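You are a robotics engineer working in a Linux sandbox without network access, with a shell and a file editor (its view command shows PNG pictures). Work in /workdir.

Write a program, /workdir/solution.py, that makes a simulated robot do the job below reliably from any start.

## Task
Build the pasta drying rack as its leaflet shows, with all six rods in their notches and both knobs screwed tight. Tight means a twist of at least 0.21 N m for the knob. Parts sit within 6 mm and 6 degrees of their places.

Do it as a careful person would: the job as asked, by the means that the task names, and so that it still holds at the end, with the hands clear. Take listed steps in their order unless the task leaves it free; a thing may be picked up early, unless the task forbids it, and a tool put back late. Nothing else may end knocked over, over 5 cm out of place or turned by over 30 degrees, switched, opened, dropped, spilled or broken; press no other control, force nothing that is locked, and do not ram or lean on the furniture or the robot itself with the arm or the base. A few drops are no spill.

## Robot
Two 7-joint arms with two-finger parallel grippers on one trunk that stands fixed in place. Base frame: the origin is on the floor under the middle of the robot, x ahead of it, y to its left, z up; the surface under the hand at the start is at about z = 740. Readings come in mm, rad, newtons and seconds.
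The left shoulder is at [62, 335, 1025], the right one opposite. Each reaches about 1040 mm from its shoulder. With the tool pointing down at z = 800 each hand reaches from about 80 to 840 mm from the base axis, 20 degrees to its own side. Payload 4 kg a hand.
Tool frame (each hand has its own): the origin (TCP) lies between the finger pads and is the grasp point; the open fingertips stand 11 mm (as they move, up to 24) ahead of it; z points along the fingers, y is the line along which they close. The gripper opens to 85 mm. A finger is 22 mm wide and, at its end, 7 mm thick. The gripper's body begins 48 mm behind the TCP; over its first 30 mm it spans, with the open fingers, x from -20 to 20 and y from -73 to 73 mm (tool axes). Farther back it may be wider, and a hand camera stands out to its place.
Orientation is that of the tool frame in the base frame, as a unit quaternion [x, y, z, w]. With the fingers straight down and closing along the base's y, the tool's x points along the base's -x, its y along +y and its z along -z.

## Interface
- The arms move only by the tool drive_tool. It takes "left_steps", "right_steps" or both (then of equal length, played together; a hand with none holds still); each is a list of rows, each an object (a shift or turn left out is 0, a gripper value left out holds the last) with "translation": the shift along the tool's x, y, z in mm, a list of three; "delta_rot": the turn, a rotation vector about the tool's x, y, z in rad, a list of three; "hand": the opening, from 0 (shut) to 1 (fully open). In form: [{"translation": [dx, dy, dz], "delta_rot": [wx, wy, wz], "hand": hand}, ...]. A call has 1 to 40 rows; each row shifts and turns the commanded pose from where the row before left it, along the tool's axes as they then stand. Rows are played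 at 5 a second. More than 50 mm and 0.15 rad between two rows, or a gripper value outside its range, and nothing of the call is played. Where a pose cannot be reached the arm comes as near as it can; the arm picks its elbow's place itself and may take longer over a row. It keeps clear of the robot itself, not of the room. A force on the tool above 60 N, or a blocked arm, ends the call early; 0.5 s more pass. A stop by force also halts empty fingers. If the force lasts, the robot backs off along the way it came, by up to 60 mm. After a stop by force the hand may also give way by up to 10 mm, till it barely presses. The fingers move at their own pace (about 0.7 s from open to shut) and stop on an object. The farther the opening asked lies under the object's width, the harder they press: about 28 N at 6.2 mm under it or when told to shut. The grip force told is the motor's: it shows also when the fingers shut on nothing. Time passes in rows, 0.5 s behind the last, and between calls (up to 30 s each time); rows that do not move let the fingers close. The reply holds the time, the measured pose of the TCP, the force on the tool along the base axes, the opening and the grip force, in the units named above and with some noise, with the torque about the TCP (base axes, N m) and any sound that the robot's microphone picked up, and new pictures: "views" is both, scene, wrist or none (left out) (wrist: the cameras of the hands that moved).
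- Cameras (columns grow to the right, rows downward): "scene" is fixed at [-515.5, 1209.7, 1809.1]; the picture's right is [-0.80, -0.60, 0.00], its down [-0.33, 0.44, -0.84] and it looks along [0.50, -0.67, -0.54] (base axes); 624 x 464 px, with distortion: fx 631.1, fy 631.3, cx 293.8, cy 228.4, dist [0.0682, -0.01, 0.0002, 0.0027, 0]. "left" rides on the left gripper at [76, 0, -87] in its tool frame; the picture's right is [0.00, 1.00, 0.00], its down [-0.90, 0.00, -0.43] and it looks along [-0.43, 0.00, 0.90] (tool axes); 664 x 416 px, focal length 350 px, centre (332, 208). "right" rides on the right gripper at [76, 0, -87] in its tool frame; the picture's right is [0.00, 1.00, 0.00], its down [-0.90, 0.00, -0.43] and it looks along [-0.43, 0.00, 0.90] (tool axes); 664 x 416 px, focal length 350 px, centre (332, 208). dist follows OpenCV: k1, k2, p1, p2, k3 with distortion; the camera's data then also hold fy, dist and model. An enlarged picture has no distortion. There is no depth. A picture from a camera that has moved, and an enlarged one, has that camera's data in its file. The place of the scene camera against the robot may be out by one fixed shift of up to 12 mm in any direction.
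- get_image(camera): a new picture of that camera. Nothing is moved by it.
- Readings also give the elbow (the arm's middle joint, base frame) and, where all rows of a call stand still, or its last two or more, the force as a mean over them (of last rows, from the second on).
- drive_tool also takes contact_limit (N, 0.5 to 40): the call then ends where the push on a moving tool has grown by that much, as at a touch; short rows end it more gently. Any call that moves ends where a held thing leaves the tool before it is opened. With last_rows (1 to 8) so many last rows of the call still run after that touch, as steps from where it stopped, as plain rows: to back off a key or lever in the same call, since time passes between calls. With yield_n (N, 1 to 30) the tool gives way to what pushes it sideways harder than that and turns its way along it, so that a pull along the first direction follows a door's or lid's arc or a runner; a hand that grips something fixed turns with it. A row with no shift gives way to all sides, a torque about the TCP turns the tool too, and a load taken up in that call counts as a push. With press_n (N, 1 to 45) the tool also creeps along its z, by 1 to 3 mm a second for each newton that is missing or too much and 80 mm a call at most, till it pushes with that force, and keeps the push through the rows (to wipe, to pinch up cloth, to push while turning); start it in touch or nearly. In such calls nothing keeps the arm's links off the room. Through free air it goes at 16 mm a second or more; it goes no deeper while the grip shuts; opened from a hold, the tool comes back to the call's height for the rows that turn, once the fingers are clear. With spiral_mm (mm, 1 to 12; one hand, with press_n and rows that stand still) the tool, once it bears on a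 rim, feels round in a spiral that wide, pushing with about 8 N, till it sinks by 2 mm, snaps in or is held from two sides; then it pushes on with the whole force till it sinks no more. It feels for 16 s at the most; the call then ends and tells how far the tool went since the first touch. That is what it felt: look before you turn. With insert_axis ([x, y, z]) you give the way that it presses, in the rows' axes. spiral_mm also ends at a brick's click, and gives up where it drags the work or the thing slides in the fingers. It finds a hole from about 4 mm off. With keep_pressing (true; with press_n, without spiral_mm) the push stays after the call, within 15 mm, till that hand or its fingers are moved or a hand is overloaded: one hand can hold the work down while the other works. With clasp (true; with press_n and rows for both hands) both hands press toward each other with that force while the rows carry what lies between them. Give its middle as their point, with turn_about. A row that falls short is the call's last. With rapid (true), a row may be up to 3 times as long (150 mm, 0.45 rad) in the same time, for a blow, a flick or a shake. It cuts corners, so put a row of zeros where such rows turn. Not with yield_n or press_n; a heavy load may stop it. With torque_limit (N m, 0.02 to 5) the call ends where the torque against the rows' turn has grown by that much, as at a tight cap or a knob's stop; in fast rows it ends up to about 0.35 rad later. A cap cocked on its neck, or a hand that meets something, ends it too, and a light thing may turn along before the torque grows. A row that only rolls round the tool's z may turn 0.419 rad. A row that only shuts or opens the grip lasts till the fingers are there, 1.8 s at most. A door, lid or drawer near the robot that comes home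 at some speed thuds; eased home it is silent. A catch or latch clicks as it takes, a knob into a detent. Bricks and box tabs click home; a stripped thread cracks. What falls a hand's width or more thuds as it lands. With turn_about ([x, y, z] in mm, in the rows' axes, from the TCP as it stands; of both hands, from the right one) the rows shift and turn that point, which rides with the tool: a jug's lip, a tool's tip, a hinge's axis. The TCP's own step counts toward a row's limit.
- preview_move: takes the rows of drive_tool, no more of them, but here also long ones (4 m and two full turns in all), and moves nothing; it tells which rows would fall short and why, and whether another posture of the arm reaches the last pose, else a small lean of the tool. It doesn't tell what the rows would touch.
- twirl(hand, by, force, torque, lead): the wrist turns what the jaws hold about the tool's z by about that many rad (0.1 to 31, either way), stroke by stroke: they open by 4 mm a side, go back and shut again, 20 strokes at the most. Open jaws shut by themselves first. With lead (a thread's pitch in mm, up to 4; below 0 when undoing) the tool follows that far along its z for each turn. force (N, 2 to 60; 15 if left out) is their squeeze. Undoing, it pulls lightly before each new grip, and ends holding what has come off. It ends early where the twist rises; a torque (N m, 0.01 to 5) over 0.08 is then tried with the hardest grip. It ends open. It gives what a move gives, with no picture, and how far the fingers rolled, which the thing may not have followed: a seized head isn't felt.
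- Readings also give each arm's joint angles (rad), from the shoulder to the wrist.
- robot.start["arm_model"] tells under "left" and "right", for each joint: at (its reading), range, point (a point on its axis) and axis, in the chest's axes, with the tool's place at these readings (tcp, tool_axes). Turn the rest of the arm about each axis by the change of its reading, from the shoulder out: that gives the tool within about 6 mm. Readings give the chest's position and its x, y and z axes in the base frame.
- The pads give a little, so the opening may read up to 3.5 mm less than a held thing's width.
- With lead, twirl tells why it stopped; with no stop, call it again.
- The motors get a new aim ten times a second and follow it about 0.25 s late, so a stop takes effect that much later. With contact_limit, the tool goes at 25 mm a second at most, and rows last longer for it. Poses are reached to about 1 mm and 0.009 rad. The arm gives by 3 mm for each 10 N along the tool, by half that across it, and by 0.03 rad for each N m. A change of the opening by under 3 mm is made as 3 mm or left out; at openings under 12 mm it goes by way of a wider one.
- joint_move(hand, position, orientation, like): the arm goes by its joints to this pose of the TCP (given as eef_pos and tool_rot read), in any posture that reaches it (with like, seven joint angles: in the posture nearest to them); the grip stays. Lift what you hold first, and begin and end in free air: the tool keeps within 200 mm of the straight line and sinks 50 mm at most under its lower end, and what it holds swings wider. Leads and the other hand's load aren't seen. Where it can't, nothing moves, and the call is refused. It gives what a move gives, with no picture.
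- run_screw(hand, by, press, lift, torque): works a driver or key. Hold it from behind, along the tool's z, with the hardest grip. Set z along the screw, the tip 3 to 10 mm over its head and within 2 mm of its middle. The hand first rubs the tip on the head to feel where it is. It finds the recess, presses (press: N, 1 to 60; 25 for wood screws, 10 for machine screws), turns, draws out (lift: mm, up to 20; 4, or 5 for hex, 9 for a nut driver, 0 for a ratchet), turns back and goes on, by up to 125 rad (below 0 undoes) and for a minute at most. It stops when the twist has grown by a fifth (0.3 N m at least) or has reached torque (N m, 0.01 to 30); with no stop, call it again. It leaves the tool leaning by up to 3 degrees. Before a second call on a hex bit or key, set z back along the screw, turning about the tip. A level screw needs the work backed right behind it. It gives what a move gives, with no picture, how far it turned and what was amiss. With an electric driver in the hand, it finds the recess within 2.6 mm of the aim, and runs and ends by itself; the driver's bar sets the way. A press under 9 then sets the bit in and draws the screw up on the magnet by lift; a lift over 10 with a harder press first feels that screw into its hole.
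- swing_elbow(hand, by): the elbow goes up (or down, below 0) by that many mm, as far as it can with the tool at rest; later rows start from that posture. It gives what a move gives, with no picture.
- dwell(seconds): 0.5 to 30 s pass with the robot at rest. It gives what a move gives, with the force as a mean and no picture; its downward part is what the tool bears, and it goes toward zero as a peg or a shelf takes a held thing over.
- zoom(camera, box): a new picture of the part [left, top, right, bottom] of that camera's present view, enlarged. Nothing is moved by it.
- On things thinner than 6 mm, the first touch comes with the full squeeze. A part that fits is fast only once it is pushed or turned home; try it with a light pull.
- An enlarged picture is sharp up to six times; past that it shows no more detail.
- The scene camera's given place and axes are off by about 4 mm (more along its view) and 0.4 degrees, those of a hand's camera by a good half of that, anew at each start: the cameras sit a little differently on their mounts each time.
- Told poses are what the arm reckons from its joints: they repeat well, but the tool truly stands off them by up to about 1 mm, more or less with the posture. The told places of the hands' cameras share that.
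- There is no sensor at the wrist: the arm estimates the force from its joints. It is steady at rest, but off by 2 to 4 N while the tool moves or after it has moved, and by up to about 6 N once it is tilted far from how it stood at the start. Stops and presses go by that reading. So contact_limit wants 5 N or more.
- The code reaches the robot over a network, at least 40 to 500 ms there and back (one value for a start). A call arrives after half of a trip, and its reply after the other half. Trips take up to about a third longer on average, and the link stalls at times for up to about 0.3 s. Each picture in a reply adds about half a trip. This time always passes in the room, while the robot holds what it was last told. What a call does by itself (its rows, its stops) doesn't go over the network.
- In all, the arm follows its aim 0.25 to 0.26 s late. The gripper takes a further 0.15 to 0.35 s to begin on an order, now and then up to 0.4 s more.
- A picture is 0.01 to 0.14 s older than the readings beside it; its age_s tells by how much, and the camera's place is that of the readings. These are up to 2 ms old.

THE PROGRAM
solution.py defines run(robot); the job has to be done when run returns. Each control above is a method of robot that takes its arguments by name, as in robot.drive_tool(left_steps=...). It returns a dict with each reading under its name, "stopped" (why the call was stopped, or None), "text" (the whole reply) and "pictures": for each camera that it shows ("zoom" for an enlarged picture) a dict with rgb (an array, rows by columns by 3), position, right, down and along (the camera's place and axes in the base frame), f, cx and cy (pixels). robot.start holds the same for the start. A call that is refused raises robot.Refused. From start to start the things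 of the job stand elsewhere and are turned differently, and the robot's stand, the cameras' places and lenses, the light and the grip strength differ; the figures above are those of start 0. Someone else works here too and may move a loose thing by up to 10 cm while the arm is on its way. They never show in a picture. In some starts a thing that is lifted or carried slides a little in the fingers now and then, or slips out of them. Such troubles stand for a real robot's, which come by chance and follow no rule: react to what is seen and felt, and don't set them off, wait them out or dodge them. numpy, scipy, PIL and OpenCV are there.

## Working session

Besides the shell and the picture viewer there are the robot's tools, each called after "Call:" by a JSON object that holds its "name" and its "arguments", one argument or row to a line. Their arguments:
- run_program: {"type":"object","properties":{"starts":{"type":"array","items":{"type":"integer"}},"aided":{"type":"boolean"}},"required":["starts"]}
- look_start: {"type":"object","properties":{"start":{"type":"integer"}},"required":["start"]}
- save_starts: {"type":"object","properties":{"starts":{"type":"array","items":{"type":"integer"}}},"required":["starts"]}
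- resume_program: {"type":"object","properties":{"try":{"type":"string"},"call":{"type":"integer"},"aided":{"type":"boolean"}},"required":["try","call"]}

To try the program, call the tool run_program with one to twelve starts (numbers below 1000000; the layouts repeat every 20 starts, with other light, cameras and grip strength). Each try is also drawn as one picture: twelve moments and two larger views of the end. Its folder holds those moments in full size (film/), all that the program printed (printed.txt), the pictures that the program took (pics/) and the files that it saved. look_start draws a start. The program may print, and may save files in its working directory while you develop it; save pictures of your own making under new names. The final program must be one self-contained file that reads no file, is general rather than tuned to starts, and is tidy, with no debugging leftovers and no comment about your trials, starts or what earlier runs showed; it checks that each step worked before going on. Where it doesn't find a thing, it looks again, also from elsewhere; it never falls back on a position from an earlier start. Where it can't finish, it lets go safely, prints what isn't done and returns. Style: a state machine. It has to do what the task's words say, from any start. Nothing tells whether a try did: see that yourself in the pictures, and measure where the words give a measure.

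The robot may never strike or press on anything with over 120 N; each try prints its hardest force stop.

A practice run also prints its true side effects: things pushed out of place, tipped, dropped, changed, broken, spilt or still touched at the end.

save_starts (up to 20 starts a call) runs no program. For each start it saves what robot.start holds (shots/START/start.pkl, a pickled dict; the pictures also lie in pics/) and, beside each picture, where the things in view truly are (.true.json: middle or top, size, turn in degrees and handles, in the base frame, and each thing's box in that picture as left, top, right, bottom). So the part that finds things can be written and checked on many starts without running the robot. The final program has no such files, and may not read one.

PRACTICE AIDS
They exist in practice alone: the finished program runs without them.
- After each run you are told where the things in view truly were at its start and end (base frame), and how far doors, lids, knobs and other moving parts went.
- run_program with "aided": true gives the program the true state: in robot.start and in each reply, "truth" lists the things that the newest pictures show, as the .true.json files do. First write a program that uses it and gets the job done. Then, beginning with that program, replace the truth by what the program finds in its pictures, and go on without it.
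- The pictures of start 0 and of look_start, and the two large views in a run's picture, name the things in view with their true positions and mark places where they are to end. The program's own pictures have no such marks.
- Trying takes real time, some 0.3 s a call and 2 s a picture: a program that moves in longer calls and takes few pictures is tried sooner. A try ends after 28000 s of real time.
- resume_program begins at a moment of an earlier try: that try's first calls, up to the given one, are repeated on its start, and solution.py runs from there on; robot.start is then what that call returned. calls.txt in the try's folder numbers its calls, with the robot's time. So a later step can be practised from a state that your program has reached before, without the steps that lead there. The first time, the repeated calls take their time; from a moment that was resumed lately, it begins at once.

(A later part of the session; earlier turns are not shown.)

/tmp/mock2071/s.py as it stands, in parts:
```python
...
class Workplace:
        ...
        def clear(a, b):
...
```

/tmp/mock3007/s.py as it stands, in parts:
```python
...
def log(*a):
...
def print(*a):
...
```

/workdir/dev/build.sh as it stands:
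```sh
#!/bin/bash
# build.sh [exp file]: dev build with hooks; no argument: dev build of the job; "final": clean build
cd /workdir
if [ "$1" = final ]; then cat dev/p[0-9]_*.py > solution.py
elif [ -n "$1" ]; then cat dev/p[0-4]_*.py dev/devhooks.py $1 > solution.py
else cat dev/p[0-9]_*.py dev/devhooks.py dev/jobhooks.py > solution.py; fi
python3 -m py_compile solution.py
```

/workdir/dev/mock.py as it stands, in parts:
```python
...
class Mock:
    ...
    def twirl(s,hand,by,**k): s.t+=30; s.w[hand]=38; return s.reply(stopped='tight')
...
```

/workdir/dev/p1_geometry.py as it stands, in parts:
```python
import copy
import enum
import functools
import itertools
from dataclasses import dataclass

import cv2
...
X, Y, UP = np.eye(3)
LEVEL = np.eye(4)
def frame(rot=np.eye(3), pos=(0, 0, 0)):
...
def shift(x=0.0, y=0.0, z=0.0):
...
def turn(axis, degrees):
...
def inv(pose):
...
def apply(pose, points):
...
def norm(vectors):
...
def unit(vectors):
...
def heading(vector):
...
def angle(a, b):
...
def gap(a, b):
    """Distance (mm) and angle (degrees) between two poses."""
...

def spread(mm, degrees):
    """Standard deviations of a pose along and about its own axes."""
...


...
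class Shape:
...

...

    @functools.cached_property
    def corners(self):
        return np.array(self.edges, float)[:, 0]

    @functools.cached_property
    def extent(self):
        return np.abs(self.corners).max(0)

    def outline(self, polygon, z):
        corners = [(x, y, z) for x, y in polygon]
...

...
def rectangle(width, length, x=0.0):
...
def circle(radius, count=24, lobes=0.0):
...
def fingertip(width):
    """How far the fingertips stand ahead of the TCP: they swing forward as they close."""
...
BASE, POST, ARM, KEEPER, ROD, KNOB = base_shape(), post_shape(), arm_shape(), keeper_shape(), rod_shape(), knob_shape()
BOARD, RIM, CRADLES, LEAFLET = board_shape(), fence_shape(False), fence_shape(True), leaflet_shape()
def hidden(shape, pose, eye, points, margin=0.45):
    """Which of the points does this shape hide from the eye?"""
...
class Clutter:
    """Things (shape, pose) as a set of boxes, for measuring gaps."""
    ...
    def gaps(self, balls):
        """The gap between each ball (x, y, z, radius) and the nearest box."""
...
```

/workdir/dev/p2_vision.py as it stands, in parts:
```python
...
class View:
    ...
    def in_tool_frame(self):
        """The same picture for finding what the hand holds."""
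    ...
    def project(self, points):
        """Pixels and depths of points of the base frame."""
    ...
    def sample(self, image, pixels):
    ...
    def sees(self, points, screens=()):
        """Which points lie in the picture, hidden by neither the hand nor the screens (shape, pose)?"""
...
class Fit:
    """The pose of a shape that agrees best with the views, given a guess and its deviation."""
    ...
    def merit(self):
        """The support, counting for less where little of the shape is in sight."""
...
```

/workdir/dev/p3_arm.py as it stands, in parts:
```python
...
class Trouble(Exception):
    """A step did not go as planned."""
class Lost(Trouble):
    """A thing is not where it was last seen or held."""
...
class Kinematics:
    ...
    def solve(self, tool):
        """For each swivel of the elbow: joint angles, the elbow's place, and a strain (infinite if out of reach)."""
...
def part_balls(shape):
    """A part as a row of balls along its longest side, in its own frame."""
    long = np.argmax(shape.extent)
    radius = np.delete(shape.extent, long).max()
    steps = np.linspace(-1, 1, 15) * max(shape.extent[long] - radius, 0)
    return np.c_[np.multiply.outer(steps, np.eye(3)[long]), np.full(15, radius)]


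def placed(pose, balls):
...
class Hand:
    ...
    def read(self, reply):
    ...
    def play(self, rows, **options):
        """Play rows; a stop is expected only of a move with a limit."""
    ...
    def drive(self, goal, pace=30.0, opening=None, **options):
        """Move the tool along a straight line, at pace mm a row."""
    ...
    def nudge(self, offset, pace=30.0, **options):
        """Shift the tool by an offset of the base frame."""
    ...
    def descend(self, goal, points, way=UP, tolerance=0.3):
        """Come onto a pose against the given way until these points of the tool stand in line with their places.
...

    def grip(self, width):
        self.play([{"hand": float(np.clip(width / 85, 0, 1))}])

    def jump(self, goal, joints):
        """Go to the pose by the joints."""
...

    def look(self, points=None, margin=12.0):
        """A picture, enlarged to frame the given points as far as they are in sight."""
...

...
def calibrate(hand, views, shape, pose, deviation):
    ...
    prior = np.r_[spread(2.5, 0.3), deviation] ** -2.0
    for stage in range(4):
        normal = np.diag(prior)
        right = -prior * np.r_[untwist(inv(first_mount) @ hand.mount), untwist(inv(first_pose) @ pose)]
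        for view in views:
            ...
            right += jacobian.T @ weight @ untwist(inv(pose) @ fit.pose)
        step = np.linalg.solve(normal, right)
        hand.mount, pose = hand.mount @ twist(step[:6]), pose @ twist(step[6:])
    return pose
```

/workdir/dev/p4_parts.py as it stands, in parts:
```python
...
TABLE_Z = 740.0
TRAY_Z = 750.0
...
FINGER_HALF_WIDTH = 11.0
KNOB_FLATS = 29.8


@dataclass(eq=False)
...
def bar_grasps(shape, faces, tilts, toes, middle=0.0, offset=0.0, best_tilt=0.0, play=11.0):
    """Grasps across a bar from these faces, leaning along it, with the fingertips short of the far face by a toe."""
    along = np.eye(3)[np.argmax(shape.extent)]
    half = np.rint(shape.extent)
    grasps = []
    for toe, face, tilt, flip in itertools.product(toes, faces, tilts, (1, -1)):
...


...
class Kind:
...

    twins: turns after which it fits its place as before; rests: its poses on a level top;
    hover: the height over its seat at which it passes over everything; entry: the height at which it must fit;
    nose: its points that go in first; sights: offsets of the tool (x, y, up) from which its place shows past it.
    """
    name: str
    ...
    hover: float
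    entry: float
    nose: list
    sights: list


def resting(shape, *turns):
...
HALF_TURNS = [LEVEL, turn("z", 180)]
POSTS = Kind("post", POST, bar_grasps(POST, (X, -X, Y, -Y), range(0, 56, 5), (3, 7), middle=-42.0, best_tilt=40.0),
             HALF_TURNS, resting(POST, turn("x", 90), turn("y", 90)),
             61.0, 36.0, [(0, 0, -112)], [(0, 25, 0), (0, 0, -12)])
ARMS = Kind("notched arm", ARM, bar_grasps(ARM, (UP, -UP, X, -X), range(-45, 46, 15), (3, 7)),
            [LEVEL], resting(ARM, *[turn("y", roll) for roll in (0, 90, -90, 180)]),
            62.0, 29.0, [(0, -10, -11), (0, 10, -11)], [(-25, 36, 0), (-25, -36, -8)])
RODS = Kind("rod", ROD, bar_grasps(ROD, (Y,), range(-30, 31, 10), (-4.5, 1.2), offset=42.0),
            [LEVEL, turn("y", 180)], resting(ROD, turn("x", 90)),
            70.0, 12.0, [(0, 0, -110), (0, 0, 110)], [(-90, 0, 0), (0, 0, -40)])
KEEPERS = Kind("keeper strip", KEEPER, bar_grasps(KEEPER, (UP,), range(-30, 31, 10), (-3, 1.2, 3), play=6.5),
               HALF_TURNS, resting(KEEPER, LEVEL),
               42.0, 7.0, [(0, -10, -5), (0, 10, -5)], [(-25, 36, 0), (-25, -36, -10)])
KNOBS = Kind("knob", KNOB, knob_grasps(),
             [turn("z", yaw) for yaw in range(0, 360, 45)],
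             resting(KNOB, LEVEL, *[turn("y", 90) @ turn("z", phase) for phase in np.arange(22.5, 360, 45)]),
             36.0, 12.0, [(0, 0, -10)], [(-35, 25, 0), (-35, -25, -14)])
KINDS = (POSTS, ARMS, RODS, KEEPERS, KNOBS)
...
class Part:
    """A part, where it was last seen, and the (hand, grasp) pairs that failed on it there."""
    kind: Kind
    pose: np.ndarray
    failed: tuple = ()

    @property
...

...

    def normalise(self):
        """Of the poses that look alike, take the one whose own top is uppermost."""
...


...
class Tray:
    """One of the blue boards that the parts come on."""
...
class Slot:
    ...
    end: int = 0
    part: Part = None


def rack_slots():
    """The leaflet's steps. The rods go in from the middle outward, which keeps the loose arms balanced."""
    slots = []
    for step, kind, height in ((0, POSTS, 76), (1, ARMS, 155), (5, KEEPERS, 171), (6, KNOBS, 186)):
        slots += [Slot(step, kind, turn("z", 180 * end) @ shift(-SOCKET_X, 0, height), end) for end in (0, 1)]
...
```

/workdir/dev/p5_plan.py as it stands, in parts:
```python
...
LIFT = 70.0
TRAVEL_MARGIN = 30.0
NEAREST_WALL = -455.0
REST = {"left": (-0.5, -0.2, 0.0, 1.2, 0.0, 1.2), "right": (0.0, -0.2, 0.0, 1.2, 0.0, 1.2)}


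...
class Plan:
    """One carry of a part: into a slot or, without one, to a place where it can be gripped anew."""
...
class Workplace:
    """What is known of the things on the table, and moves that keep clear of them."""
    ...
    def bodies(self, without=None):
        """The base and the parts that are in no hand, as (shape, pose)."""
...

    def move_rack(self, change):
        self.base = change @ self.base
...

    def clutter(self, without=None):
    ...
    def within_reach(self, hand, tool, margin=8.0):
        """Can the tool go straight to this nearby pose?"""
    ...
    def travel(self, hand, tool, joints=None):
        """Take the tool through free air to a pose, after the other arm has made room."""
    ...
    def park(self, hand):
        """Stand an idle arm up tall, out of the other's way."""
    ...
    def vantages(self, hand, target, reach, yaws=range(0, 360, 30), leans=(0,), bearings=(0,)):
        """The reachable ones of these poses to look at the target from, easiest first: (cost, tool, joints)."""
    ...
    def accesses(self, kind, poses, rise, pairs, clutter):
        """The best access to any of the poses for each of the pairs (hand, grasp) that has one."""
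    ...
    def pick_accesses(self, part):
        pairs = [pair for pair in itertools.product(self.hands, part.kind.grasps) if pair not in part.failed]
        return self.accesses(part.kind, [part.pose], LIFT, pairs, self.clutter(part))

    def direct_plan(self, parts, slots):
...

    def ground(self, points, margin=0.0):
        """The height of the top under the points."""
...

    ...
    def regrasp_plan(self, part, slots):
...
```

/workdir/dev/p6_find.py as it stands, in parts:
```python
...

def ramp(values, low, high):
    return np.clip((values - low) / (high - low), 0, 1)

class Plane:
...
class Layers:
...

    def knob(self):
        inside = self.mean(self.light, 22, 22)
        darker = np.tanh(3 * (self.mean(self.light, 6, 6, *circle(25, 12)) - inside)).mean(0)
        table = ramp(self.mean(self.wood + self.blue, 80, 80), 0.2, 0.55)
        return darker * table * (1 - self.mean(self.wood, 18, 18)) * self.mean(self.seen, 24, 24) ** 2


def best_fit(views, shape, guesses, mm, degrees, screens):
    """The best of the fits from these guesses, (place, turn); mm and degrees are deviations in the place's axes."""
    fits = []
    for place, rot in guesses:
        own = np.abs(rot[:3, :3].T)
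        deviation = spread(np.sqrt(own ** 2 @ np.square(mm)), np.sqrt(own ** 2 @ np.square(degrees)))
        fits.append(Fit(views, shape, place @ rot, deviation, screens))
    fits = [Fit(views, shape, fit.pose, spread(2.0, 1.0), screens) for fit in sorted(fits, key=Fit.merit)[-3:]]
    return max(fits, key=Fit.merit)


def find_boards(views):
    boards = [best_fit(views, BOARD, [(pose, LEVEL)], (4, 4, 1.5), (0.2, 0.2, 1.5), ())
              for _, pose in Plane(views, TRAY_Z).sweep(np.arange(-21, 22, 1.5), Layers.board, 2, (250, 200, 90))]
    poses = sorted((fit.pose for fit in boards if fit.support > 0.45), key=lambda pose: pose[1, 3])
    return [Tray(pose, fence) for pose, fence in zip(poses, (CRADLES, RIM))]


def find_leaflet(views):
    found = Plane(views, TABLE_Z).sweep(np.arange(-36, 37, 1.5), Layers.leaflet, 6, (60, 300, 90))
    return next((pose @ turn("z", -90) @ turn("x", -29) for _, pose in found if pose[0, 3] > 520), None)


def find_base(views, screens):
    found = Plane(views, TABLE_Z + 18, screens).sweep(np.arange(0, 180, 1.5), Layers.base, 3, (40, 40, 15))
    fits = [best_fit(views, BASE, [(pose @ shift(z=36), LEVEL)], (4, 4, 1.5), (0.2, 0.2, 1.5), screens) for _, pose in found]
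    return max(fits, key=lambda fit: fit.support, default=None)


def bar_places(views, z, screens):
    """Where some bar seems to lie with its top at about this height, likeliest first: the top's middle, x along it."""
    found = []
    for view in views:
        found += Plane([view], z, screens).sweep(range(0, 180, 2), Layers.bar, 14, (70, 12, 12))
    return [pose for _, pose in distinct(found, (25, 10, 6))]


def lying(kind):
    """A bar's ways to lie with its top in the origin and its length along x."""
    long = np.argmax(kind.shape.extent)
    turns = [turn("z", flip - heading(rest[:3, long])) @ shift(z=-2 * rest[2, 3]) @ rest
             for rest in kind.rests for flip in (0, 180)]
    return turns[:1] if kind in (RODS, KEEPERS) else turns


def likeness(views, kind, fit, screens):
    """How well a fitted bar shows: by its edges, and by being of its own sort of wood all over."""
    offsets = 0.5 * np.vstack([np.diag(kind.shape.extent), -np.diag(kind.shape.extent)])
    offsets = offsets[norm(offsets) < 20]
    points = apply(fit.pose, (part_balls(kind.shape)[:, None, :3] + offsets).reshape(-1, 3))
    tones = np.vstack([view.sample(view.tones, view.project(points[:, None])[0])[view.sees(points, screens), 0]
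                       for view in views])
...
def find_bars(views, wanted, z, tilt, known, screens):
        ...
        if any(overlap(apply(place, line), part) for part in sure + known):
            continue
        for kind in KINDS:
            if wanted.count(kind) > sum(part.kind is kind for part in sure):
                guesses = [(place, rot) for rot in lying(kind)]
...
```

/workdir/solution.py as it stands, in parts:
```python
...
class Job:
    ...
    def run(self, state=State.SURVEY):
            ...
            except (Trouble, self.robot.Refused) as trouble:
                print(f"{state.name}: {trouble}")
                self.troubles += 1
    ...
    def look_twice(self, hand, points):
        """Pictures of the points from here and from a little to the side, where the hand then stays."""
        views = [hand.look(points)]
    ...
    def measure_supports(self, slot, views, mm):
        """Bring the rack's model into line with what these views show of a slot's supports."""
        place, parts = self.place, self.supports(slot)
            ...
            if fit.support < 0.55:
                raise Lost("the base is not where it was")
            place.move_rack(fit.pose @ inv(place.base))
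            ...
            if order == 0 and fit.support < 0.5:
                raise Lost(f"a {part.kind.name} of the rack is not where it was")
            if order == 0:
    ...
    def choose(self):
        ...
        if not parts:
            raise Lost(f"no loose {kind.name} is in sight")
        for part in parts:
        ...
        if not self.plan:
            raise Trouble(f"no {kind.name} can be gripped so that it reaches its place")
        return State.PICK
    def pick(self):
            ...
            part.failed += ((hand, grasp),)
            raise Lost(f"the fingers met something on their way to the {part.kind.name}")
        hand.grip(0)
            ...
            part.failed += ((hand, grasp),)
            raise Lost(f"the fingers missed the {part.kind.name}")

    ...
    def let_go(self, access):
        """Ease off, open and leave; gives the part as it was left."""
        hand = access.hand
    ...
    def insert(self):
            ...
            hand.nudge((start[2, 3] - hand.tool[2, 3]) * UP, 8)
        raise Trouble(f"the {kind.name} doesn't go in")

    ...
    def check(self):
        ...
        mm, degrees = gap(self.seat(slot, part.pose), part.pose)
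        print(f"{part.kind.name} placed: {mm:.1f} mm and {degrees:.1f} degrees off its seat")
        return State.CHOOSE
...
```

```bash
cd /workdir; export OMP_NUM_THREADS=1; python3 - <<'E'
import sys; sys.path.insert(0,'dev'); from rep import *
between('p6_find.py','    def knob(self):','def find_boards','''    def knob(self):
        """A grey spot on the table, darker or less like wood than what is round it."""
        light, wood, blue = (self.mean(layer, 20, 20) for layer in (self.light, self.wood, self.blue))
        darker = np.tanh(3 * (self.mean(self.light, 6, 6, *circle(25, 12)) - light))
        contrast = np.maximum(darker, 0.8 * (self.mean(self.wood, 6, 6, *circle(25, 12)) - wood)).mean(0)
        table = ramp(self.mean(self.wood + self.blue, 80, 80), 0.2, 0.55)
        return contrast * table * (1 - wood) * (1 - 0.5 * blue) * self.mean(self.seen, 24, 24) ** 2


def best_fit(views, shape, guesses, deviation, screens):
    """The best of the fits from these guesses; deviation gives a guess's standard deviations."""
    fits = sorted((Fit(views, shape, guess, deviation(guess), screens) for guess in guesses), key=Fit.merit)
    return max((Fit(views, shape, fit.pose, spread(2.0, 150 / shape.extent.max()), screens) for fit in fits[-3:]),
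               key=Fit.merit)


def on_level(guess):
    return spread((4, 4, 1.5), (0.2, 0.2, 1.5))


''')
between('p6_find.py','def find_boards',None,'''def find_boards(views):
    places = Plane(views, TRAY_Z).sweep(np.arange(-21, 22, 1.5), Layers.board, 2, (250, 200, 90))
    fits = [settled_fit(views, BOARD, pose, ()) for _, pose in places]
    return [Tray(fit.pose, CRADLES if fit.pose[1, 3] < 50 else RIM) for fit in fits if fit.support > 0.4]


def find_leaflet(views):
    places = Plane(views, TABLE_Z).sweep(np.arange(-36, 37, 1.5), Layers.leaflet, 6, (60, 300, 90))
    return next((pose @ turn("z", -90) @ turn("x", -29) for _, pose in places if pose[0, 3] > 520), None)


def find_base(views, guesses, cargo, screens):
    """The base's fit, near one of the guesses or anywhere else; cargo is what stands on it, in its frame."""
    places = Plane(views, TABLE_Z + 18, screens).sweep(np.arange(0, 180, 1.5), Layers.base, 4, (40, 40, 15))
    fits = [settled_fit(views, BASE, guess, screens + [(shape, guess @ pose) for shape, pose in cargo])
            for guess in guesses + [pose @ shift(z=36) for _, pose in places]]
    return max(fits, key=Fit.merit, default=None)


def bar_places(views, z, screens):
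    """Where some bar seems to lie with its top at about this height, likeliest first: the top's middle, x along it."""
    found = []
    for view in views:
        found += Plane([view], z, screens).sweep(range(0, 180, 2), Layers.bar, 14, (70, 12, 12))
    return [pose for _, pose in distinct(found, (25, 10, 6))]


@functools.cache
def lying(kind):
    """A bar's ways to lie with its top in the origin and its length along x."""
    ways = [turn("z", flip - heading(rest[:3, :3] @ kind.shape.axis)) @ shift(z=-2 * rest[2, 3]) @ rest
            for rest in kind.rests for flip in (0, 180)]
    return ways[:1] if kind in (RODS, KEEPERS) else ways


def fit_bar(views, kind, guesses, along, across, degrees, screens):
    """The best fit from these guesses, with deviations along and across the bar and of its direction."""
    axis = kind.shape.axis
    deviation = spread(np.where(axis, along, across), np.where(axis, 6.0, degrees))
    return best_fit(views, kind.shape, guesses, deviation, screens)


def refit_bar(views, part, screens):
    """Fit a bar anew, also as turned end for end, rolled over or shifted along."""
    turns = [frame((inv(lying(part.kind)[0]) @ way)[:3, :3]) for way in lying(part.kind)]
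    guesses = [part.pose @ shift(*slide * part.kind.shape.axis) @ rot for slide in (-11, 0, 11) for rot in turns]
    return fit_bar(views, part.kind, guesses, 4.0, 3.0, 1.2, screens)


def likeness(views, kind, fit, screens):
    """How well a fitted bar shows in wide pictures: by its edges, and by being of its own sort of wood all over."""
    offsets = np.diag(kind.shape.extent * (1 - kind.shape.axis)) / 2
    points = apply(fit.pose, (part_balls(kind.shape)[:, None, :3] + np.r_[offsets, -offsets]).reshape(-1, 3))
    tones = np.vstack([view.sample(view.tones, view.project(points[:, None])[0])[view.sees(points, screens), 0]
                       for view in views])
    if len(tones) < len(points) / 2:
        return 0.0
    pale = ramp(np.median(tones @ (2, 1)), -0.65, -0.1)
    wood = ramp(tones[:, 0], -0.42, -0.28).mean()
    return fit.merit() * wood * min(1.0, 0.4 + 1.2 * (1 - pale if kind is ARMS else pale))


def overlap(points, bodies):
    """Do many of these points lie in one of the bodies?"""
    return any((Clutter([body]).gaps(np.c_[points, np.zeros(len(points))]) < 5).mean() > 0.4 for body in bodies)


def select(scored, wanted, bodies, least):
    """Of scored parts the best that take up no other thing's room, and no more of a kind than are wanted."""
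    parts = []
    for score, part in sorted(scored, key=lambda each: -each[0]):
        core = apply(part.pose, part_balls(part.kind.shape)[:, :3])
        if (score > least and part.kind in lacking(wanted, parts)
                and not overlap(core, bodies + [other.body for other in parts])):
            parts.append(part); part.quality = score
    return parts


def lacking(wanted, parts):
    """The wanted kinds (one entry for each part) that are left when these parts are counted."""
    return list((Counter(wanted) - Counter(part.kind for part in parts)).elements())


def find_bars(views, wanted, z, tilt, screens):
    """Bars of the wanted kinds that lie at about this height and up to about this tilt."""
    line = np.linspace(-100, 100, 9)[:, None] * X - 7 * UP
    scored = []
    for place in bar_places(views, z, screens)[:12 + 2 * len(wanted)]:
        sure = select(scored, wanted, screens, SURE)
        if not overlap(apply(place, line), screens + [part.body for part in sure]):
            for kind in dict.fromkeys(lacking(wanted, sure)):
                fit = fit_bar(views, kind, [place @ way for way in lying(kind)], 8.0, 3.5 + tilt, tilt, screens)
                scored.append((likeness(views, kind, fit, screens), Part(kind, fit.pose)))
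    parts = select(scored, wanted, screens, LIKELY)
    for part in parts:
        part.pose = refit_bar(views, part, screens + [other.body for other in parts if other is not part]).pose
    return parts


def dark_ball(views, middle, screens=()):
    """Where near this point the pictures best show a knob's dark outline, and how well."""
    steps = np.arange(-16, 17, 1.5)
    points = middle + np.stack(np.meshgrid(steps, steps, steps), -1).reshape(-1, len(steps), 3)
    scores = []
    for view in views:
        if not view.sees(middle + 14 * np.r_[np.eye(3), -np.eye(3)[:2]], screens).all():
            continue
        pixels, depth = view.project(points)
        zoom, corner = 2 * depth.mean() / view.focal, view.project(middle)[0]
        patch = cv2.warpAffine(view.smooth[..., 0], np.c_[zoom * np.eye(2), 100 - zoom * corner], (200, 200),
                               borderMode=cv2.BORDER_REPLICATE)
        slope = np.dstack([cv2.Sobel(np.log(cv2.blur(patch, (2, 2))), -1, *order) for order in ((1, 0), (0, 1))])
        rim = 0
        for ray in np.array(circle(1.0)):
            stretch = cv2.line(np.zeros((75, 75), np.uint8), *np.rint(37 + np.outer((28, 36), ray)).astype(int), 1)
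            rim += cv2.dilate(np.tanh(np.maximum(slope @ ray, 0) * max(0.75, 0.6 * zoom)) ** 2, stretch, borderValue=0)
        scores.append(view.sample(cv2.blur(rim / 24, (5, 5)), 100 + zoom * (pixels - corner)))
    if not scores:
        return 0.0, middle
    score = np.mean(scores, 0)
    return score.max(), points.reshape(-1, 3)[np.argmax(score)]


def find_knobs(views, z, screens):
    """What may be knobs at about this height, scored; how they lie takes a closer look."""
    scored = []
    for spot, place in Plane(views, z, screens).sweep([0], Layers.knob, 8, (25, 25, 90)):
        outline, middle = dark_ball(views, place[:3, 3], screens)
        scored.append((np.sqrt(spot * outline), Part(KNOBS, shift(*middle), sure=False)))
    return scored


def fit_knob(views, middle, screens):
    """The fit of a knob that lies any way round near this point."""
    middle = dark_ball(views, middle)[1]
    turns = [turn("z", yaw) @ turn("y", tilt) @ turn("z", phase) for tilt in range(0, 181, 30) for phase in (0, 22.5)
             for yaw in np.linspace(0, 360, max(1, round(12 * np.sin(np.radians(tilt)))), endpoint=False)]
    return best_fit(views, KNOB, [shift(*middle) @ rot for rot in turns], spread(1.8, (9, 9, 7)), screens)


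class Finder:
    """Looks over the table and tells the workplace what lies where."""

    TARGETS = {"right": [(510, -290), (390, -140)],
               "left": [(620, 130), (430, 120), (390, 350), (390, 560), (560, 480)]}

    def __init__(self, place):
        self.place = place
        self.uncalibrated = list(place.hands)
        self.surveys = 0
        self.phantoms = []

    def survey(self):
        place = self.place
        sights = self.overview()
        views = [view for _, view in sights]
        self.find_rack(views)
        for hand in list(self.uncalibrated):
            self.calibrate(hand)
        for hand, view in sights:
            view.camera = view.tool @ hand.mount
        place.trays = max(find_boards(views), place.trays, key=len)
        self.find_parts(views)

    def overview(self):
        """Wide pictures of the whole table, (hand, view); each time from somewhat other places."""
        place, sights = self.place, []
        aside = np.array(circle(35, 5)[2 * self.surveys % 5]) * (self.surveys > 0)
        self.surveys += 1
        for hand in reversed(place.hands):
            for target in self.TARGETS[hand.side]:
                options = place.vantages(hand, (*(target + aside), TRAY_Z), 450, (165, 180, 195), (0, 10, 20), (180,))
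                if options:
                    place.travel(hand, *options[0][1:])
                    hand.grip(85)
                    sights.append((hand, hand.look()))
        return sights

    def find_rack(self, views):
        place = self.place
        leaflet = find_leaflet(views)
        place.leaflet = place.leaflet if leaflet is None else leaflet
        if place.leaflet is None:
            raise Lost("the leaflet is not in sight")
        cargo = [(part.kind.shape, inv(place.base) @ part.pose) for part in place.built]
        fit = find_base(views, [] if place.base is None else [place.base], cargo, [(LEAFLET, place.leaflet)])
        if not fit or fit.support < 0.4:
            raise Lost("the base is not in sight")
        if place.base is None:
            place.base = fit.pose
        place.move_rack(nearest_twin(fit.pose, HALF_TURNS, place.base) @ inv(place.base))

    def calibrate(self, hand):
        """Look at the base from all round to learn how the camera sits on the hand."""
        place, views = self.place, []
        middle = place.base[:3, 3] - 15 * UP
        for yaw, reach, bearings in ((0, 300, (180,)), (90, 240, (90, 135)), (180, 300, (180, 0)), (270, 240, (270, 225))):
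            yaws = (yaw - 20, yaw, yaw + 20)
            options = (place.vantages(hand, middle, reach, yaws, (15, 30), bearings)
                       or place.vantages(hand, middle, reach + 40, yaws, (20, 40), (heading(hand.arm.shoulder - middle),)))
            if options:
                place.travel(hand, *options[0][1:])
                views.append(hand.look())
        pose = calibrate(hand, views, BASE, place.base, spread((5, 5, 1), (0.15, 0.15, 3)))
        place.move_rack(pose @ inv(place.base))
        self.uncalibrated.remove(hand)

    def find_parts(self, views):
        """Find again the parts that lie where they did or in their seats, then search for the others."""
        place = self.place
        for slot in place.slots:
            if slot.part and slot.kind is not KNOBS and not place.bears(slot):
                if self.recognise(views, slot.part)[0] < LIKELY:
                    slot.part = None
        wanted = [slot.kind for slot in place.slots if not slot.part]
        seated = [Part(slot.kind, place.seat(slot), sure=False) for slot in place.open_slots()]
        scored = [self.recognise(views, part) for part in place.loose + seated if part.kind is not KNOBS]
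        place.loose = select(scored, wanted, [], SURE)
        for z, tilt in ((TRAY_Z + 19, 1.5), (TRAY_Z + 30, 6.0), (place.base[2, 3] + 175, 5.0), (TRAY_Z + 55, 9.0)):
            if bars := [kind for kind in lacking(wanted, place.loose) if kind is not KNOBS]:
                place.loose += find_bars(views, bars, z, tilt, place.screens())
        for z in (TRAY_Z + 10, place.base[2, 3] + 185):
            if knobs := [kind for kind in lacking(wanted, place.loose) if kind is KNOBS]:
                scored = [(score, part) for score, part in find_knobs(views, z, place.screens())
                          if all(norm(part.pose[:3, 3] - phantom) > 20 for phantom in self.phantoms)]
                place.loose += select(scored, knobs, place.screens(), LIKELY)

    def recognise(self, views, part):
        """How well wide pictures show a bar where it is thought to be, and the bar as they show it."""
        screens = self.place.screens(part)
        fit = settled_fit(views, part.kind.shape, part.pose, screens, spread(3.0, 1.5))
        return likeness(views, part.kind, fit, screens), Part(part.kind, fit.pose, part.failed, part.sure)

    def close_views(self, points, reach):
        """Up to three enlarged pictures of the points from well different sides."""
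        place, middle = self.place, points.mean(0)
        hand = place.hands[int(middle[1] < -100)]
        options = [option for option in place.vantages(hand, middle, reach, range(60, 301, 40), (15, 35), range(0, 360, 45))
                   if not any(hidden(shape, pose, (option[1] @ hand.mount)[:3, 3], middle[None] + 20 * UP)[0]
                              for shape, pose in place.screens())]
        views = []
        while options and len(views) < 3:
            _, tool, joints = min(options, key=lambda each: each[0] + np.abs(each[2] - hand.joints).max())
            place.travel(hand, tool, joints)
            hand.grip(85)
            views.append(hand.look(points))
            options = [option for option in options
                       if angle(views[-1].camera[:3, 3] - middle, (option[1] @ hand.mount)[:3, 3] - middle) > 32]
        return views

    def inspect(self, part):
        """Take a close look at a part; is it there?"""
        screens, middle = self.place.screens(part), part.pose[:3, 3]
        if part.kind is KNOBS:
            fit = fit_knob(self.close_views(middle + 24 * np.r_[np.eye(3), -np.eye(3)], 220), middle, screens)
        else:
            fit = refit_bar(self.close_views(part.corners, 280), part, screens)
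        if fit.merit() < SEEN:
            self.phantoms = self.phantoms[-2:] + [middle]
            return False
        part.pose, part.sure = fit.pose, True
        part.normalise()
        return True
''')
between('p6_find.py','def best_fit(','def find_boards','''def best_fit(views, shape, guesses, deviation, screens):
    """The best of the fits from these guesses, of which the likeliest are fitted a second time."""
    fits = sorted((Fit(views, shape, guess, deviation, screens) for guess in guesses), key=Fit.merit)
    return max((Fit(views, shape, fit.pose, deviation / 2, screens) for fit in fits[-3:]), key=Fit.merit)


def settled_fit(views, shape, guess, screens, deviation=spread((4, 4, 1.5), (0.2, 0.2, 1.5))):
    return best_fit(views, shape, [guess], deviation, screens)


''')
rep('p6_find.py',('''def ramp(values''','''SURE, SEEN, LIKELY = 0.66, 0.55, 0.45


def ramp(values'''))
rep('p1_geometry.py',('''import itertools
''','''import itertools
from collections import Counter
'''),('''    def outline(self, polygon, z):''','''    @functools.cached_property
    def axis(self):
        """The direction of its longest side."""
        return np.eye(3)[np.argmax(self.extent)]

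    def outline(self, polygon, z):'''),('''def spread(mm''','''def nearest_twin(pose, twins, like):
    """Of the poses that look like this one, the one that is turned most nearly like another."""
    return min((pose @ twin for twin in twins), key=lambda each: gap(each, like)[1])


def spread(mm'''))
rep('p3_arm.py',('''    long = np.argmax(shape.extent)
    radius = np.delete(shape.extent, long).max()
    steps = np.linspace(-1, 1, 15) * max(shape.extent[long] - radius, 0)
    return np.c_[np.multiply.outer(steps, np.eye(3)[long]), np.full(15, radius)]
''','''    radius = (shape.extent * (1 - shape.axis)).max()
    steps = np.linspace(-1, 1, 15) * (shape.extent.max() - radius)
    return np.c_[np.outer(steps, shape.axis), np.full(15, radius)]
'''),('''    def grip(self, width):
        self.play([{"hand": float(np.clip(width / 85, 0, 1))}])
''','''    def grip(self, width):
        if abs(width - self.width) > 0.5 or width == 0:
            self.play([{"hand": float(np.clip(width / 85, 0, 1))}])
'''),('''    for stage in range(4):
        normal = np.diag(prior)
''','''    for stage in range(4):
        normal, count = np.diag(prior), 0
'''),('''                continue
            to_own =''','''                continue
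            count += 1
            to_own ='''),('''        step = np.linalg.solve(normal, right)
''','''        if count < max(2, len(views) - 1):
            hand.mount = first_mount
            raise Lost(f"the {shape.name} is not where it was")
        step = np.linalg.solve(normal, right)
'''))
rep('p4_parts.py',('''    along = np.eye(3)[np.argmax(shape.extent)]
    half = np.rint(shape.extent)
''','''    along, half = shape.axis, np.rint(shape.extent)
'''),('''    """A part, where it was last seen, and the (hand, grasp) pairs that failed on it there."""
    kind: Kind
    pose: np.ndarray
    failed: tuple = ()
''','''    """A part, where it was last seen, the (hand, grasp) pairs that failed on it there, and whether it was seen well."""
    kind: Kind
    pose: np.ndarray
    failed: tuple = ()
    sure: bool = True
'''),('''    part: Part = None
''','''    part: Part = None
    tight: bool = False

    @property
    def done(self):
        return bool(self.part) and (self.tight or self.kind is not KNOBS)
'''))
rep('p5_plan.py',('''    def move_rack(self, change):''','''    def screens(self, without=None):
        """What may hide a part from a camera."""
        return self.bodies(without) + [(LEAFLET, self.leaflet)]

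    def open_slots(self):
        """The slots of the first step that is not done."""
        steps = [slot.step for slot in self.slots if not slot.done]
        return [slot for slot in self.slots if not slot.done and slot.step == steps[0]]

    def supports(self, slot):
        """The parts that a slot's part is to sit on, the one that shows best first."""
        filled = {(each.kind, each.end): each.part for each in self.slots}
        if slot.kind is RODS:
            return [filled[ARMS, 0], filled[ARMS, 1]]
        kinds = {POSTS: (), ARMS: (POSTS,), KEEPERS: (ARMS, POSTS), KNOBS: (KEEPERS, POSTS)}[slot.kind]
        return [filled[kind, slot.end] for kind in kinds]

    def bears(self, slot):
        """Does another part sit on this slot's part?"""
        return any(other.part and slot.part in self.supports(other) for other in self.slots)

    def seat(self, slot, like=LEVEL):
        """Where the slot's part is to sit on its supports as they stand: the twin pose nearest to like."""
        pose, parts = self.base @ slot.pose, self.supports(slot)
        if slot.kind is RODS:
            y = slot.pose[1, 3]
            near, far = apply(parts[0].pose, (-5, y, 5)), apply(parts[1].pose, (-5, -y, 5))
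            skew = heading(far - near) - heading(pose[:3, 2])
            pose = shift(*(near + far) / 2) @ turn("z", skew) @ frame(pose[:3, :3])
        elif parts:
            pose[:3, 3] = apply(parts[-1].pose, (0, 0, 97)) + (slot.pose[2, 3] - 173) * UP
        return nearest_twin(pose, slot.kind.twins, like)

    def misfit(self, slot, part):
        """How far a part is from the slot's seat, in mm and degrees; a rod or knob may be turned about its axis."""
        seat = self.seat(slot, part.pose)
        mm, degrees = gap(seat, part.pose)
        return mm, angle(seat[:3, 2], part.pose[:3, 2]) if part.kind in (RODS, KNOBS) else degrees

    def move_rack(self, change):'''),('''        return self.accesses(part.kind, [part.pose], LIFT, pairs, self.clutter(part))
''','''        clutter = self.clutter(part)
        found = self.accesses(part.kind, [part.pose], LIFT, pairs, clutter)
        if clutter.gaps(placed(shift(z=15) @ part.pose, part_balls(part.kind.shape))).min() < -5:
            for access in found.values():
                access.cost += COVERED
        return found
'''),('''NEAREST_WALL''' +''' = -455.0
''','''NEAREST_WALL = -455.0
COVERED = 20.0
'''))
E
cat > dev/p7_job.py <<'E'


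# ----------------------------------------------------------------------------
# The job
# ----------------------------------------------------------------------------

TOUCH = 8.0
THREAD_PITCH = 1.0
TIGHT = 0.30
SEATED = (3.5, 4.0)
ON_STUD = (10.0, 12.0)
PATIENCE = 7
PECKS = [(0, 0), (0.8, 0), (-0.8, 0), (0, 0.7), (0, -0.7), (1.6, 0), (-1.6, 0), *rectangle(1.8, 1.6)]


class State(enum.Enum):
    SURVEY = enum.auto()
    CHOOSE = enum.auto()
    APPROACH = enum.auto()
    PICK = enum.auto()
    LAY_DOWN = enum.auto()
    ALIGN = enum.auto()
    INSERT = enum.auto()
    SCREW = enum.auto()
    CHECK = enum.auto()
    REVIEW = enum.auto()
    RECOVER = enum.auto()
    FINISH = enum.auto()
    END = enum.auto()


def within(offset, limits):
    return all(each < limit for each, limit in zip(offset, limits))


class Job:
    """The state machine that builds the rack. Each state is a method that gives the next state."""

    def __init__(self, robot):
        self.robot = robot
        self.place = Workplace(robot)
        self.finder = Finder(self.place)
        self.plan = None
        self.way_out = None
        self.stale = False
        self.reviewed = 0
        self.progress, self.troubles, self.carries, self.alignments = 0, 0, 0, 0

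    def run(self, state=State.SURVEY):
        while state is not State.END:
            try:
                state = getattr(self, state.name.lower())()
            except (Trouble, self.robot.Refused) as trouble:
                print(f"{state.name}: {trouble}")
                self.troubles += 1
                if state is State.FINISH:
                    state = State.END
                else:
                    state = State.RECOVER if self.troubles < PATIENCE else State.FINISH
        self.report()

    def report(self):
        left = Counter(slot.kind.name for slot in self.place.slots if not slot.done)
        if left:
            print("Not done:", ", ".join(f"{name} ({count})" for name, count in left.items()))
        else:
            print("The rack is built and both knobs are tight.")

    # Looking

    def look_twice(self, hand, points):
        """Pictures of the points from here and from a little to the side, where the hand then stays."""
        views = [hand.look(points)]
        for side in (65, -65, 35, -35):
            aside = shift(z=15) @ hand.tool @ shift(y=side)
            if self.place.within_reach(hand, aside):
                hand.drive(aside)
                return views + [hand.look(points)]
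        return views

    @staticmethod
    def measure_load(hand, view, slack):
        """Find the part in the hand: the pads fix it across, along them it may slide and swing. Was it found?"""
        load, fits = hand.load, []
        across = np.abs(load.pose[1, :3]) > 0.8
        for each in (slack, 3 * slack + 3):
            deviation = spread(np.where(across, 0.7, each), np.where(across, each, 0.5))
            if load.kind is KNOBS:
                deviation = spread(each / 2, (each, each, 2 * each))
            fits.append(Fit([view.in_tool_frame()], load.kind.shape, load.pose, deviation))
            if fits[-1].support > SURE:
                break
        fit = max(fits, key=lambda each: each.support)
        if fit.support > SEEN:
            load.pose = fit.pose
        return fit.support > SEEN

    def measure_supports(self, slot, views, mm):
        """Bring the rack's model into line with what these views show of a slot's supports."""
        place, parts = self.place, self.place.supports(slot)
        if not parts:
            fit = Fit(views, BASE, place.base, spread((mm, mm, 0.5), (0.1, 0.1, mm / 3)), place.bodies()[1:])
            if fit.support < SEEN:
                raise Lost("the base is not where it was")
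            place.move_rack(fit.pose @ inv(place.base))
        for order, part in enumerate(parts):
            deviation = spread((mm, mm, 0.7), (0.3, 0.3, 0.8)) if order == 0 else spread((1, 1, 0.4), (0.2, 0.2, 0.8))
            fit = Fit(views, part.kind.shape, part.pose, deviation, place.bodies(part))
            if order == 0 and fit.support < LIKELY:
                raise Lost(f"a {part.kind.name} of the rack is not where it was")
            if order == 0:
                top = apply(inv(part.pose), (place.base @ slot.pose)[:3, 3]) * (part.kind is POSTS)
                place.move_rack(shift(*(apply(fit.pose, top) - apply(part.pose, top))))
            if fit.support > LIKELY:
                part.pose = fit.pose

    # States

    def survey(self):
        self.finder.survey()
        self.stale = False
        return State.CHOOSE

    def choose(self):
        place = self.place
        if self.stale:
            return State.SURVEY
        done = sum(slot.done for slot in place.slots)
        if done > self.progress:
            self.progress, self.troubles, self.carries = done, 0, 0
        slots = place.open_slots()
        if self.reviewed < done and (not slots or (slots[0].kind is KEEPERS and len(slots) == 2)):
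            return State.REVIEW
        if not slots:
            return State.FINISH
        self.carries += 1
        if self.carries > 3 * PATIENCE:
            return State.FINISH

        kind = slots[0].kind
        for part in [part for part in place.loose if part.kind is kind and not part.sure]:
            if not self.finder.inspect(part):
                place.loose.remove(part)
        parts = [part for part in place.loose if part.kind is kind]
        for part, slot in itertools.product(parts, slots):
            part.normalise()
            if not slot.part and within(place.misfit(slot, part), ON_STUD if kind is KNOBS else SEATED):
                place.loose.remove(part)
                slot.part = part
                return State.CHOOSE
        if loose_knobs := [slot for slot in slots if slot.part]:
            self.plan = place.tightening_plan(loose_knobs[0])
        elif not parts:
            raise Lost(f"no loose {kind.name} is in sight")
        else:
            self.plan = place.direct_plan(parts, slots)
            for part in parts:
                self.plan = self.plan or place.regrasp_plan(part, slots)
        if not self.plan:
            for part in parts:
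                part.failed = ()
            raise Trouble(f"no {kind.name} can be gripped so that it reaches its place")
        return State.APPROACH

    def approach(self):
        """Go to the part and see whether it and its neighbours still lie so that the grip will do."""
        place, part, pick = self.place, self.plan.part, self.plan.pick
        hand, kind = pick.hand, part.kind
        hand.grip(pick.grasp.opening)
        place.travel(hand, shift(*pick.door) @ part.pose @ pick.grasp.tool, pick.joints)
        views = self.look_twice(hand, part.corners)
        if kind is KNOBS:
            fit = settled_fit(views, KNOB, part.pose, place.screens(part), spread(3.0, 8.0))
        else:
            fit = refit_bar(views, part, place.screens(part))
        if fit.support < SEEN:
            raise Lost(f"the {kind.name} is not where it was")
        part.pose = nearest_twin(fit.pose, kind.twins, part.pose)
        part.normalise()
        for other in place.loose:
            if other.sure and other is not part and gap(other.pose, part.pose)[0] < 80:
                fit = Fit(views, other.kind.shape, other.pose, spread(2.0, 0.8), place.screens(other))
                if fit.merit() > SURE:
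                    other.pose = fit.pose
        access = place.access(hand, pick.grasp, kind.shape, part.pose, LIFT, place.clutter(part))
        if not access or not within(gap(part.pose, pick.pose), (25, 15)):
            return State.CHOOSE
        self.plan.pick = access
        return State.PICK

    def pick(self):
        place, part, pick = self.place, self.plan.part, self.plan.pick
        hand, grasp = pick.hand, pick.grasp
        tool = pick.pose @ grasp.tool
        hand.drive(shift(*pick.door) @ tool)
        self.way_out = hand, hand.tool, grasp.opening
        hand.descend(shift(*pick.door * 0.4) @ tool, [(0, 0, fingertip(grasp.opening))], unit(pick.door), 0.7)
        hand.drive(tool, 5, contact_limit=TOUCH)
        hand.rest()
        if gap(hand.tool, tool)[0] > 3.5:
            part.failed += ((hand, grasp),)
            raise Lost(f"the fingers met something on their way to the {part.kind.name}")
        hand.grip(0)
        hand.rest()
        if abs(hand.width - grasp.width) > 4:
            part.failed += ((hand, grasp),)
            raise Lost(f"the fingers missed the {part.kind.name}")
        if part in place.built:
            return State.SCREW

        place.loose.remove(part)
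        hand.load, hand.load_width = Part(part.kind, inv(hand.tool) @ part.pose), hand.width
        hand.load.pose[1, 3] = 0.0
        self.way_out = hand, shift(z=LIFT) @ hand.tool, grasp.opening
        hand.nudge(LIFT * UP, 15)
        self.way_out, self.alignments = None, 0
        if not self.measure_load(hand, hand.look(), 3.0):
            raise Trouble(f"the {part.kind.name} can't be made out in the hand")
        return State.ALIGN if self.plan.slot else State.LAY_DOWN

    def lay_down(self):
        put = self.plan.put
        hand = put.hand
        self.place.travel(hand, shift(z=LIFT) @ put.pose @ inv(hand.load.pose), put.joints)
        seen = self.measure_load(hand, hand.look(), 3.0)
        tool = put.pose @ inv(hand.load.pose)
        self.way_out = hand, shift(z=LIFT) @ tool, put.grasp.opening
        hand.drive(shift(z=14 if seen and not self.stale else LIFT) @ tool)
        hand.drive(shift(z=-4) @ tool, 2, contact_limit=TOUCH - 2)
        self.place.loose.append(self.let_go(put))
        return State.CHOOSE

    def let_go(self, access):
        """Ease off, open and leave; gives the part as it was left."""
        hand = access.hand
        hand.rest()
        if hand.force[2] > 4:
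            hand.nudge(0.3 * (hand.force[2] - 2) * UP)
        part = Part(hand.load.kind, hand.tool @ hand.load.pose)
        hand.load = None
        self.way_out = hand, shift(*access.door) @ hand.tool, access.grasp.opening
        self.leave()
        return part

    def leave(self):
        """Go back into free air the way the hand came, with open fingers unless they hold a part."""
        hand, tool, opening = self.way_out
        self.way_out = None
        if not hand.load:
            hand.grip(opening)
        hand.drive(tool, 15)

    def align(self):
        """Hold the part over its seat and measure both, from two places."""
        place, slot, put = self.place, self.plan.slot, self.plan.put
        hand, kind = put.hand, slot.kind
        self.alignments += 1
        seat = place.seat(slot, put.pose)
        place.travel(hand, shift(z=kind.hover) @ seat @ inv(hand.load.pose), put.joints)
        views = []
        for x, y, up in kind.sights:
            tool = shift(z=kind.hover + up) @ seat @ inv(hand.load.pose)
            tool = shift(*(x * unit(tool[:3, 0] * (1, 1, 0)) + y * tool[:3, 1])) @ tool
            if not place.within_reach(hand, tool, 1.0):
                tool = shift(z=kind.hover) @ seat @ inv(hand.load.pose) @ shift(y=np.sign(y) * 30)
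            hand.drive(tool)
            views.append(hand.look())
            if not self.measure_load(hand, views[-1], 4.0 if len(views) == 1 else 1.0):
                raise Trouble(f"the {kind.name} can't be made out in the hand")
            self.measure_supports(slot, views, 3.0 if len(views) == 1 else 1.0)
            seat = place.seat(slot, seat)
        hand.drive(shift(z=kind.hover + kind.sights[-1][2]) @ seat @ inv(hand.load.pose))
        return State.INSERT

    def insert(self):
        """Lower the part by feel; where it lands on a rim, try again a little to one side."""
        slot, put = self.plan.slot, self.plan.put
        hand, kind = put.hand, slot.kind
        aim = self.place.seat(slot, put.pose) @ inv(hand.load.pose)
        self.way_out = hand, shift(z=kind.hover) @ aim, put.grasp.opening
        for x, y in PECKS[:5] if self.alignments == 1 else PECKS:
            tool = shift(*x * np.cross(aim[:3, 1], UP) + y * aim[:3, 1]) @ aim
            start = shift(z=kind.entry + 3) @ tool
            hand.descend(start, apply(hand.load.pose, kind.nose))
            hand.drive(shift(z=kind.stop) @ tool, kind.pace, contact_limit=TOUCH)
            hand.rest()
            if hand.tool[2, 3] - tool[2, 3] < kind.home:
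                if kind is KNOBS:
                    slot.part, hand.load = Part(kind, hand.tool @ hand.load.pose), None
                    return State.SCREW
                slot.part = self.let_go(put)
                return State.CHECK
            hand.nudge((start[2, 3] - hand.tool[2, 3]) * UP, 8)
        self.leave()
        if self.alignments < 2:
            return State.ALIGN
        raise Trouble(f"the {kind.name} doesn't go in")

    def screw(self):
        """Turn the knob, which the fingers hold on its stud, till the twist rises with the knob down on the keeper."""
        place, slot, put = self.place, self.plan.slot, self.plan.put
        hand, knob = put.hand, slot.part
        axis, seat = hand.tool, place.seat(slot)
        self.way_out = hand, shift(*put.door) @ axis, KNOB_OPENING
        for _ in range(8):
            stopped = hand.twirl(3 * np.pi, TIGHT, THREAD_PITCH)
            fit = Fit([hand.look()], KNOB, knob.pose, spread((1, 1, 2), (2, 2, 20)), place.bodies(knob))
            if fit.support < LIKELY:
                place.loose.append(Part(KNOBS, knob.pose, sure=False))
                slot.part = None
                raise Lost("the knob is not on its stud")
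            knob.pose = fit.pose
            if stopped and knob.pose[2, 3] - seat[2, 3] < SEATED[0]:
                slot.tight = True
                self.way_out = hand, shift(*put.door) @ hand.tool, KNOB_OPENING
                self.leave()
                return State.CHECK
            hand.nudge((axis[:3, 3] - hand.tool[:3, 3]) * (1, 1, 0))
            if stopped:
                hand.twirl(-2 * np.pi, TIGHT, -THREAD_PITCH)
        raise Trouble("the knob doesn't come tight")

    def check(self):
        place, slot = self.place, self.plan.slot
        hand, part = self.plan.put.hand, slot.part
        views = self.look_twice(hand, part.corners)
        deviation = spread(2.0, (3, 3, 15) if part.kind is KNOBS else 1.2)
        fit = Fit(views, part.kind.shape, part.pose, deviation, place.bodies(part))
        if fit.support > SEEN:
            part.pose = fit.pose
            part.normalise()
            self.measure_supports(slot, views, 1.5)
        print(f"{part.kind.name} placed:", np.round(place.misfit(slot, part), 1), round(fit.support, 2))
        if fit.support < SEEN or not within(place.misfit(slot, part), SEATED):
            slot.part, part.sure = None, False
            place.loose.append(part)
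        return State.CHOOSE

    def review(self):
        """Look over the top of the rack: is everything still in its seat?"""
        place = self.place
        tops = [slot for slot in place.slots if slot.part and slot.kind in (RODS, KEEPERS, KNOBS)]
        views = self.finder.close_views(np.vstack([slot.part.corners for slot in tops]), 330)
        for slot in tops:
            part = slot.part
            fit = settled_fit(views, part.kind.shape, part.pose, place.screens(part), spread(2.0, 1.0))
            seen = Part(part.kind, fit.pose)
            print(f"{part.kind.name} placed (review):", np.round(place.misfit(slot, seen), 1), round(fit.support, 2))
            if not place.bears(slot) and (fit.support < LIKELY or not within(place.misfit(slot, seen), (5, 5))):
                slot.part, part.sure = None, False
                place.loose.append(part)
        self.reviewed = len(tops) + 4
        return State.CHOOSE

    def recover(self):
        """Get clear of the work, lay back what the hand holds, and look at everything anew."""
        self.stale = True
        for hand in self.place.hands:
            hand.still = False
            with contextlib.suppress(Lost):
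                hand.rest()
        if self.way_out:
            self.leave()
        if self.plan and self.plan.pick.hand.load:
            self.plan.put, self.plan.slot = self.plan.pick, None
            return State.LAY_DOWN
        return State.SURVEY

    def finish(self):
        """Set down what is still held, by feel, and stand both arms clear."""
        if self.way_out:
            self.leave()
        for hand in self.place.hands:
            if hand.load:
                hand.nudge((TABLE_Z - hand.tool[2, 3]) * UP, 5, contact_limit=TOUCH)
                self.let_go(self.plan.pick)
        for hand in self.place.hands:
            self.place.park(hand)
        return State.END


def run(robot):
    Job(robot).run()
E
python3 - <<'E'
import sys; sys.path.insert(0,'dev'); from rep import *
rep('p1_geometry.py',('import copy\n','import contextlib\nimport copy\n'))
rep('p3_arm.py',('''    def look(self, points=None''','''    def twirl(self, by, torque, lead):
        """Turn what the fingers hold, stroke by stroke; did the twist rise to the torque?"""
        self.read(self.robot.twirl(hand=self.side, by=by, force=15, torque=torque, lead=lead))
        if self.stopped and "torque" not in self.stopped:
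            raise Trouble(f"the {self.side} hand was stopped in turning: {self.stopped}")
        return bool(self.stopped)

    def look(self, points=None'''))
rep('p4_parts.py',('KNOB_FLATS = 29.8\n','KNOB_FLATS = 29.8\nKNOB_OPENING = 45.0\n'),
('''    hover: the height over its seat at which it passes over everything; entry: the height at which it must fit;
''','''    hover: the height over its seat at which it passes over everything; entry: the height at which it must fit;
    home: the height below which it counts as in; stop: the height down to which it is driven, at pace mm a row;
'''),('''    entry: float
''','''    entry: float
    home: float
    stop: float
    pace: float
'''),('61.0, 36.0, ','61.0, 36.0, 6.0, -2.0, 2.5, '),('62.0, 29.0, ','62.0, 29.0, 6.0, -2.0, 2.5, '),('70.0, 12.0, ','70.0, 12.0, 6.0, -2.0, 2.5, '),('42.0, 7.0, ','42.0, 7.0, 4.5, -2.0, 2.5, '),('36.0, 12.0, ','36.0, 12.0, 9.0, 2.0, 1.0, '))
rep('p5_plan.py',('''    def ground(self, points''','''    def tightening_plan(self, slot):
        """A grip on a knob that sits on its stud."""
        pairs = [(hand, grasp) for hand in self.hands for grasp in KNOBS.grasps if grasp.seats]
        found = self.accesses(KNOBS, [slot.part.pose], LIFT, pairs, self.clutter(slot.part)).values()
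        return min((Plan(slot.part, each, each, slot) for each in found), key=lambda plan: plan.pick.cost, default=None)

    def ground(self, points'''))
E
dev/build.sh && echo ok
```

```text
ok
```

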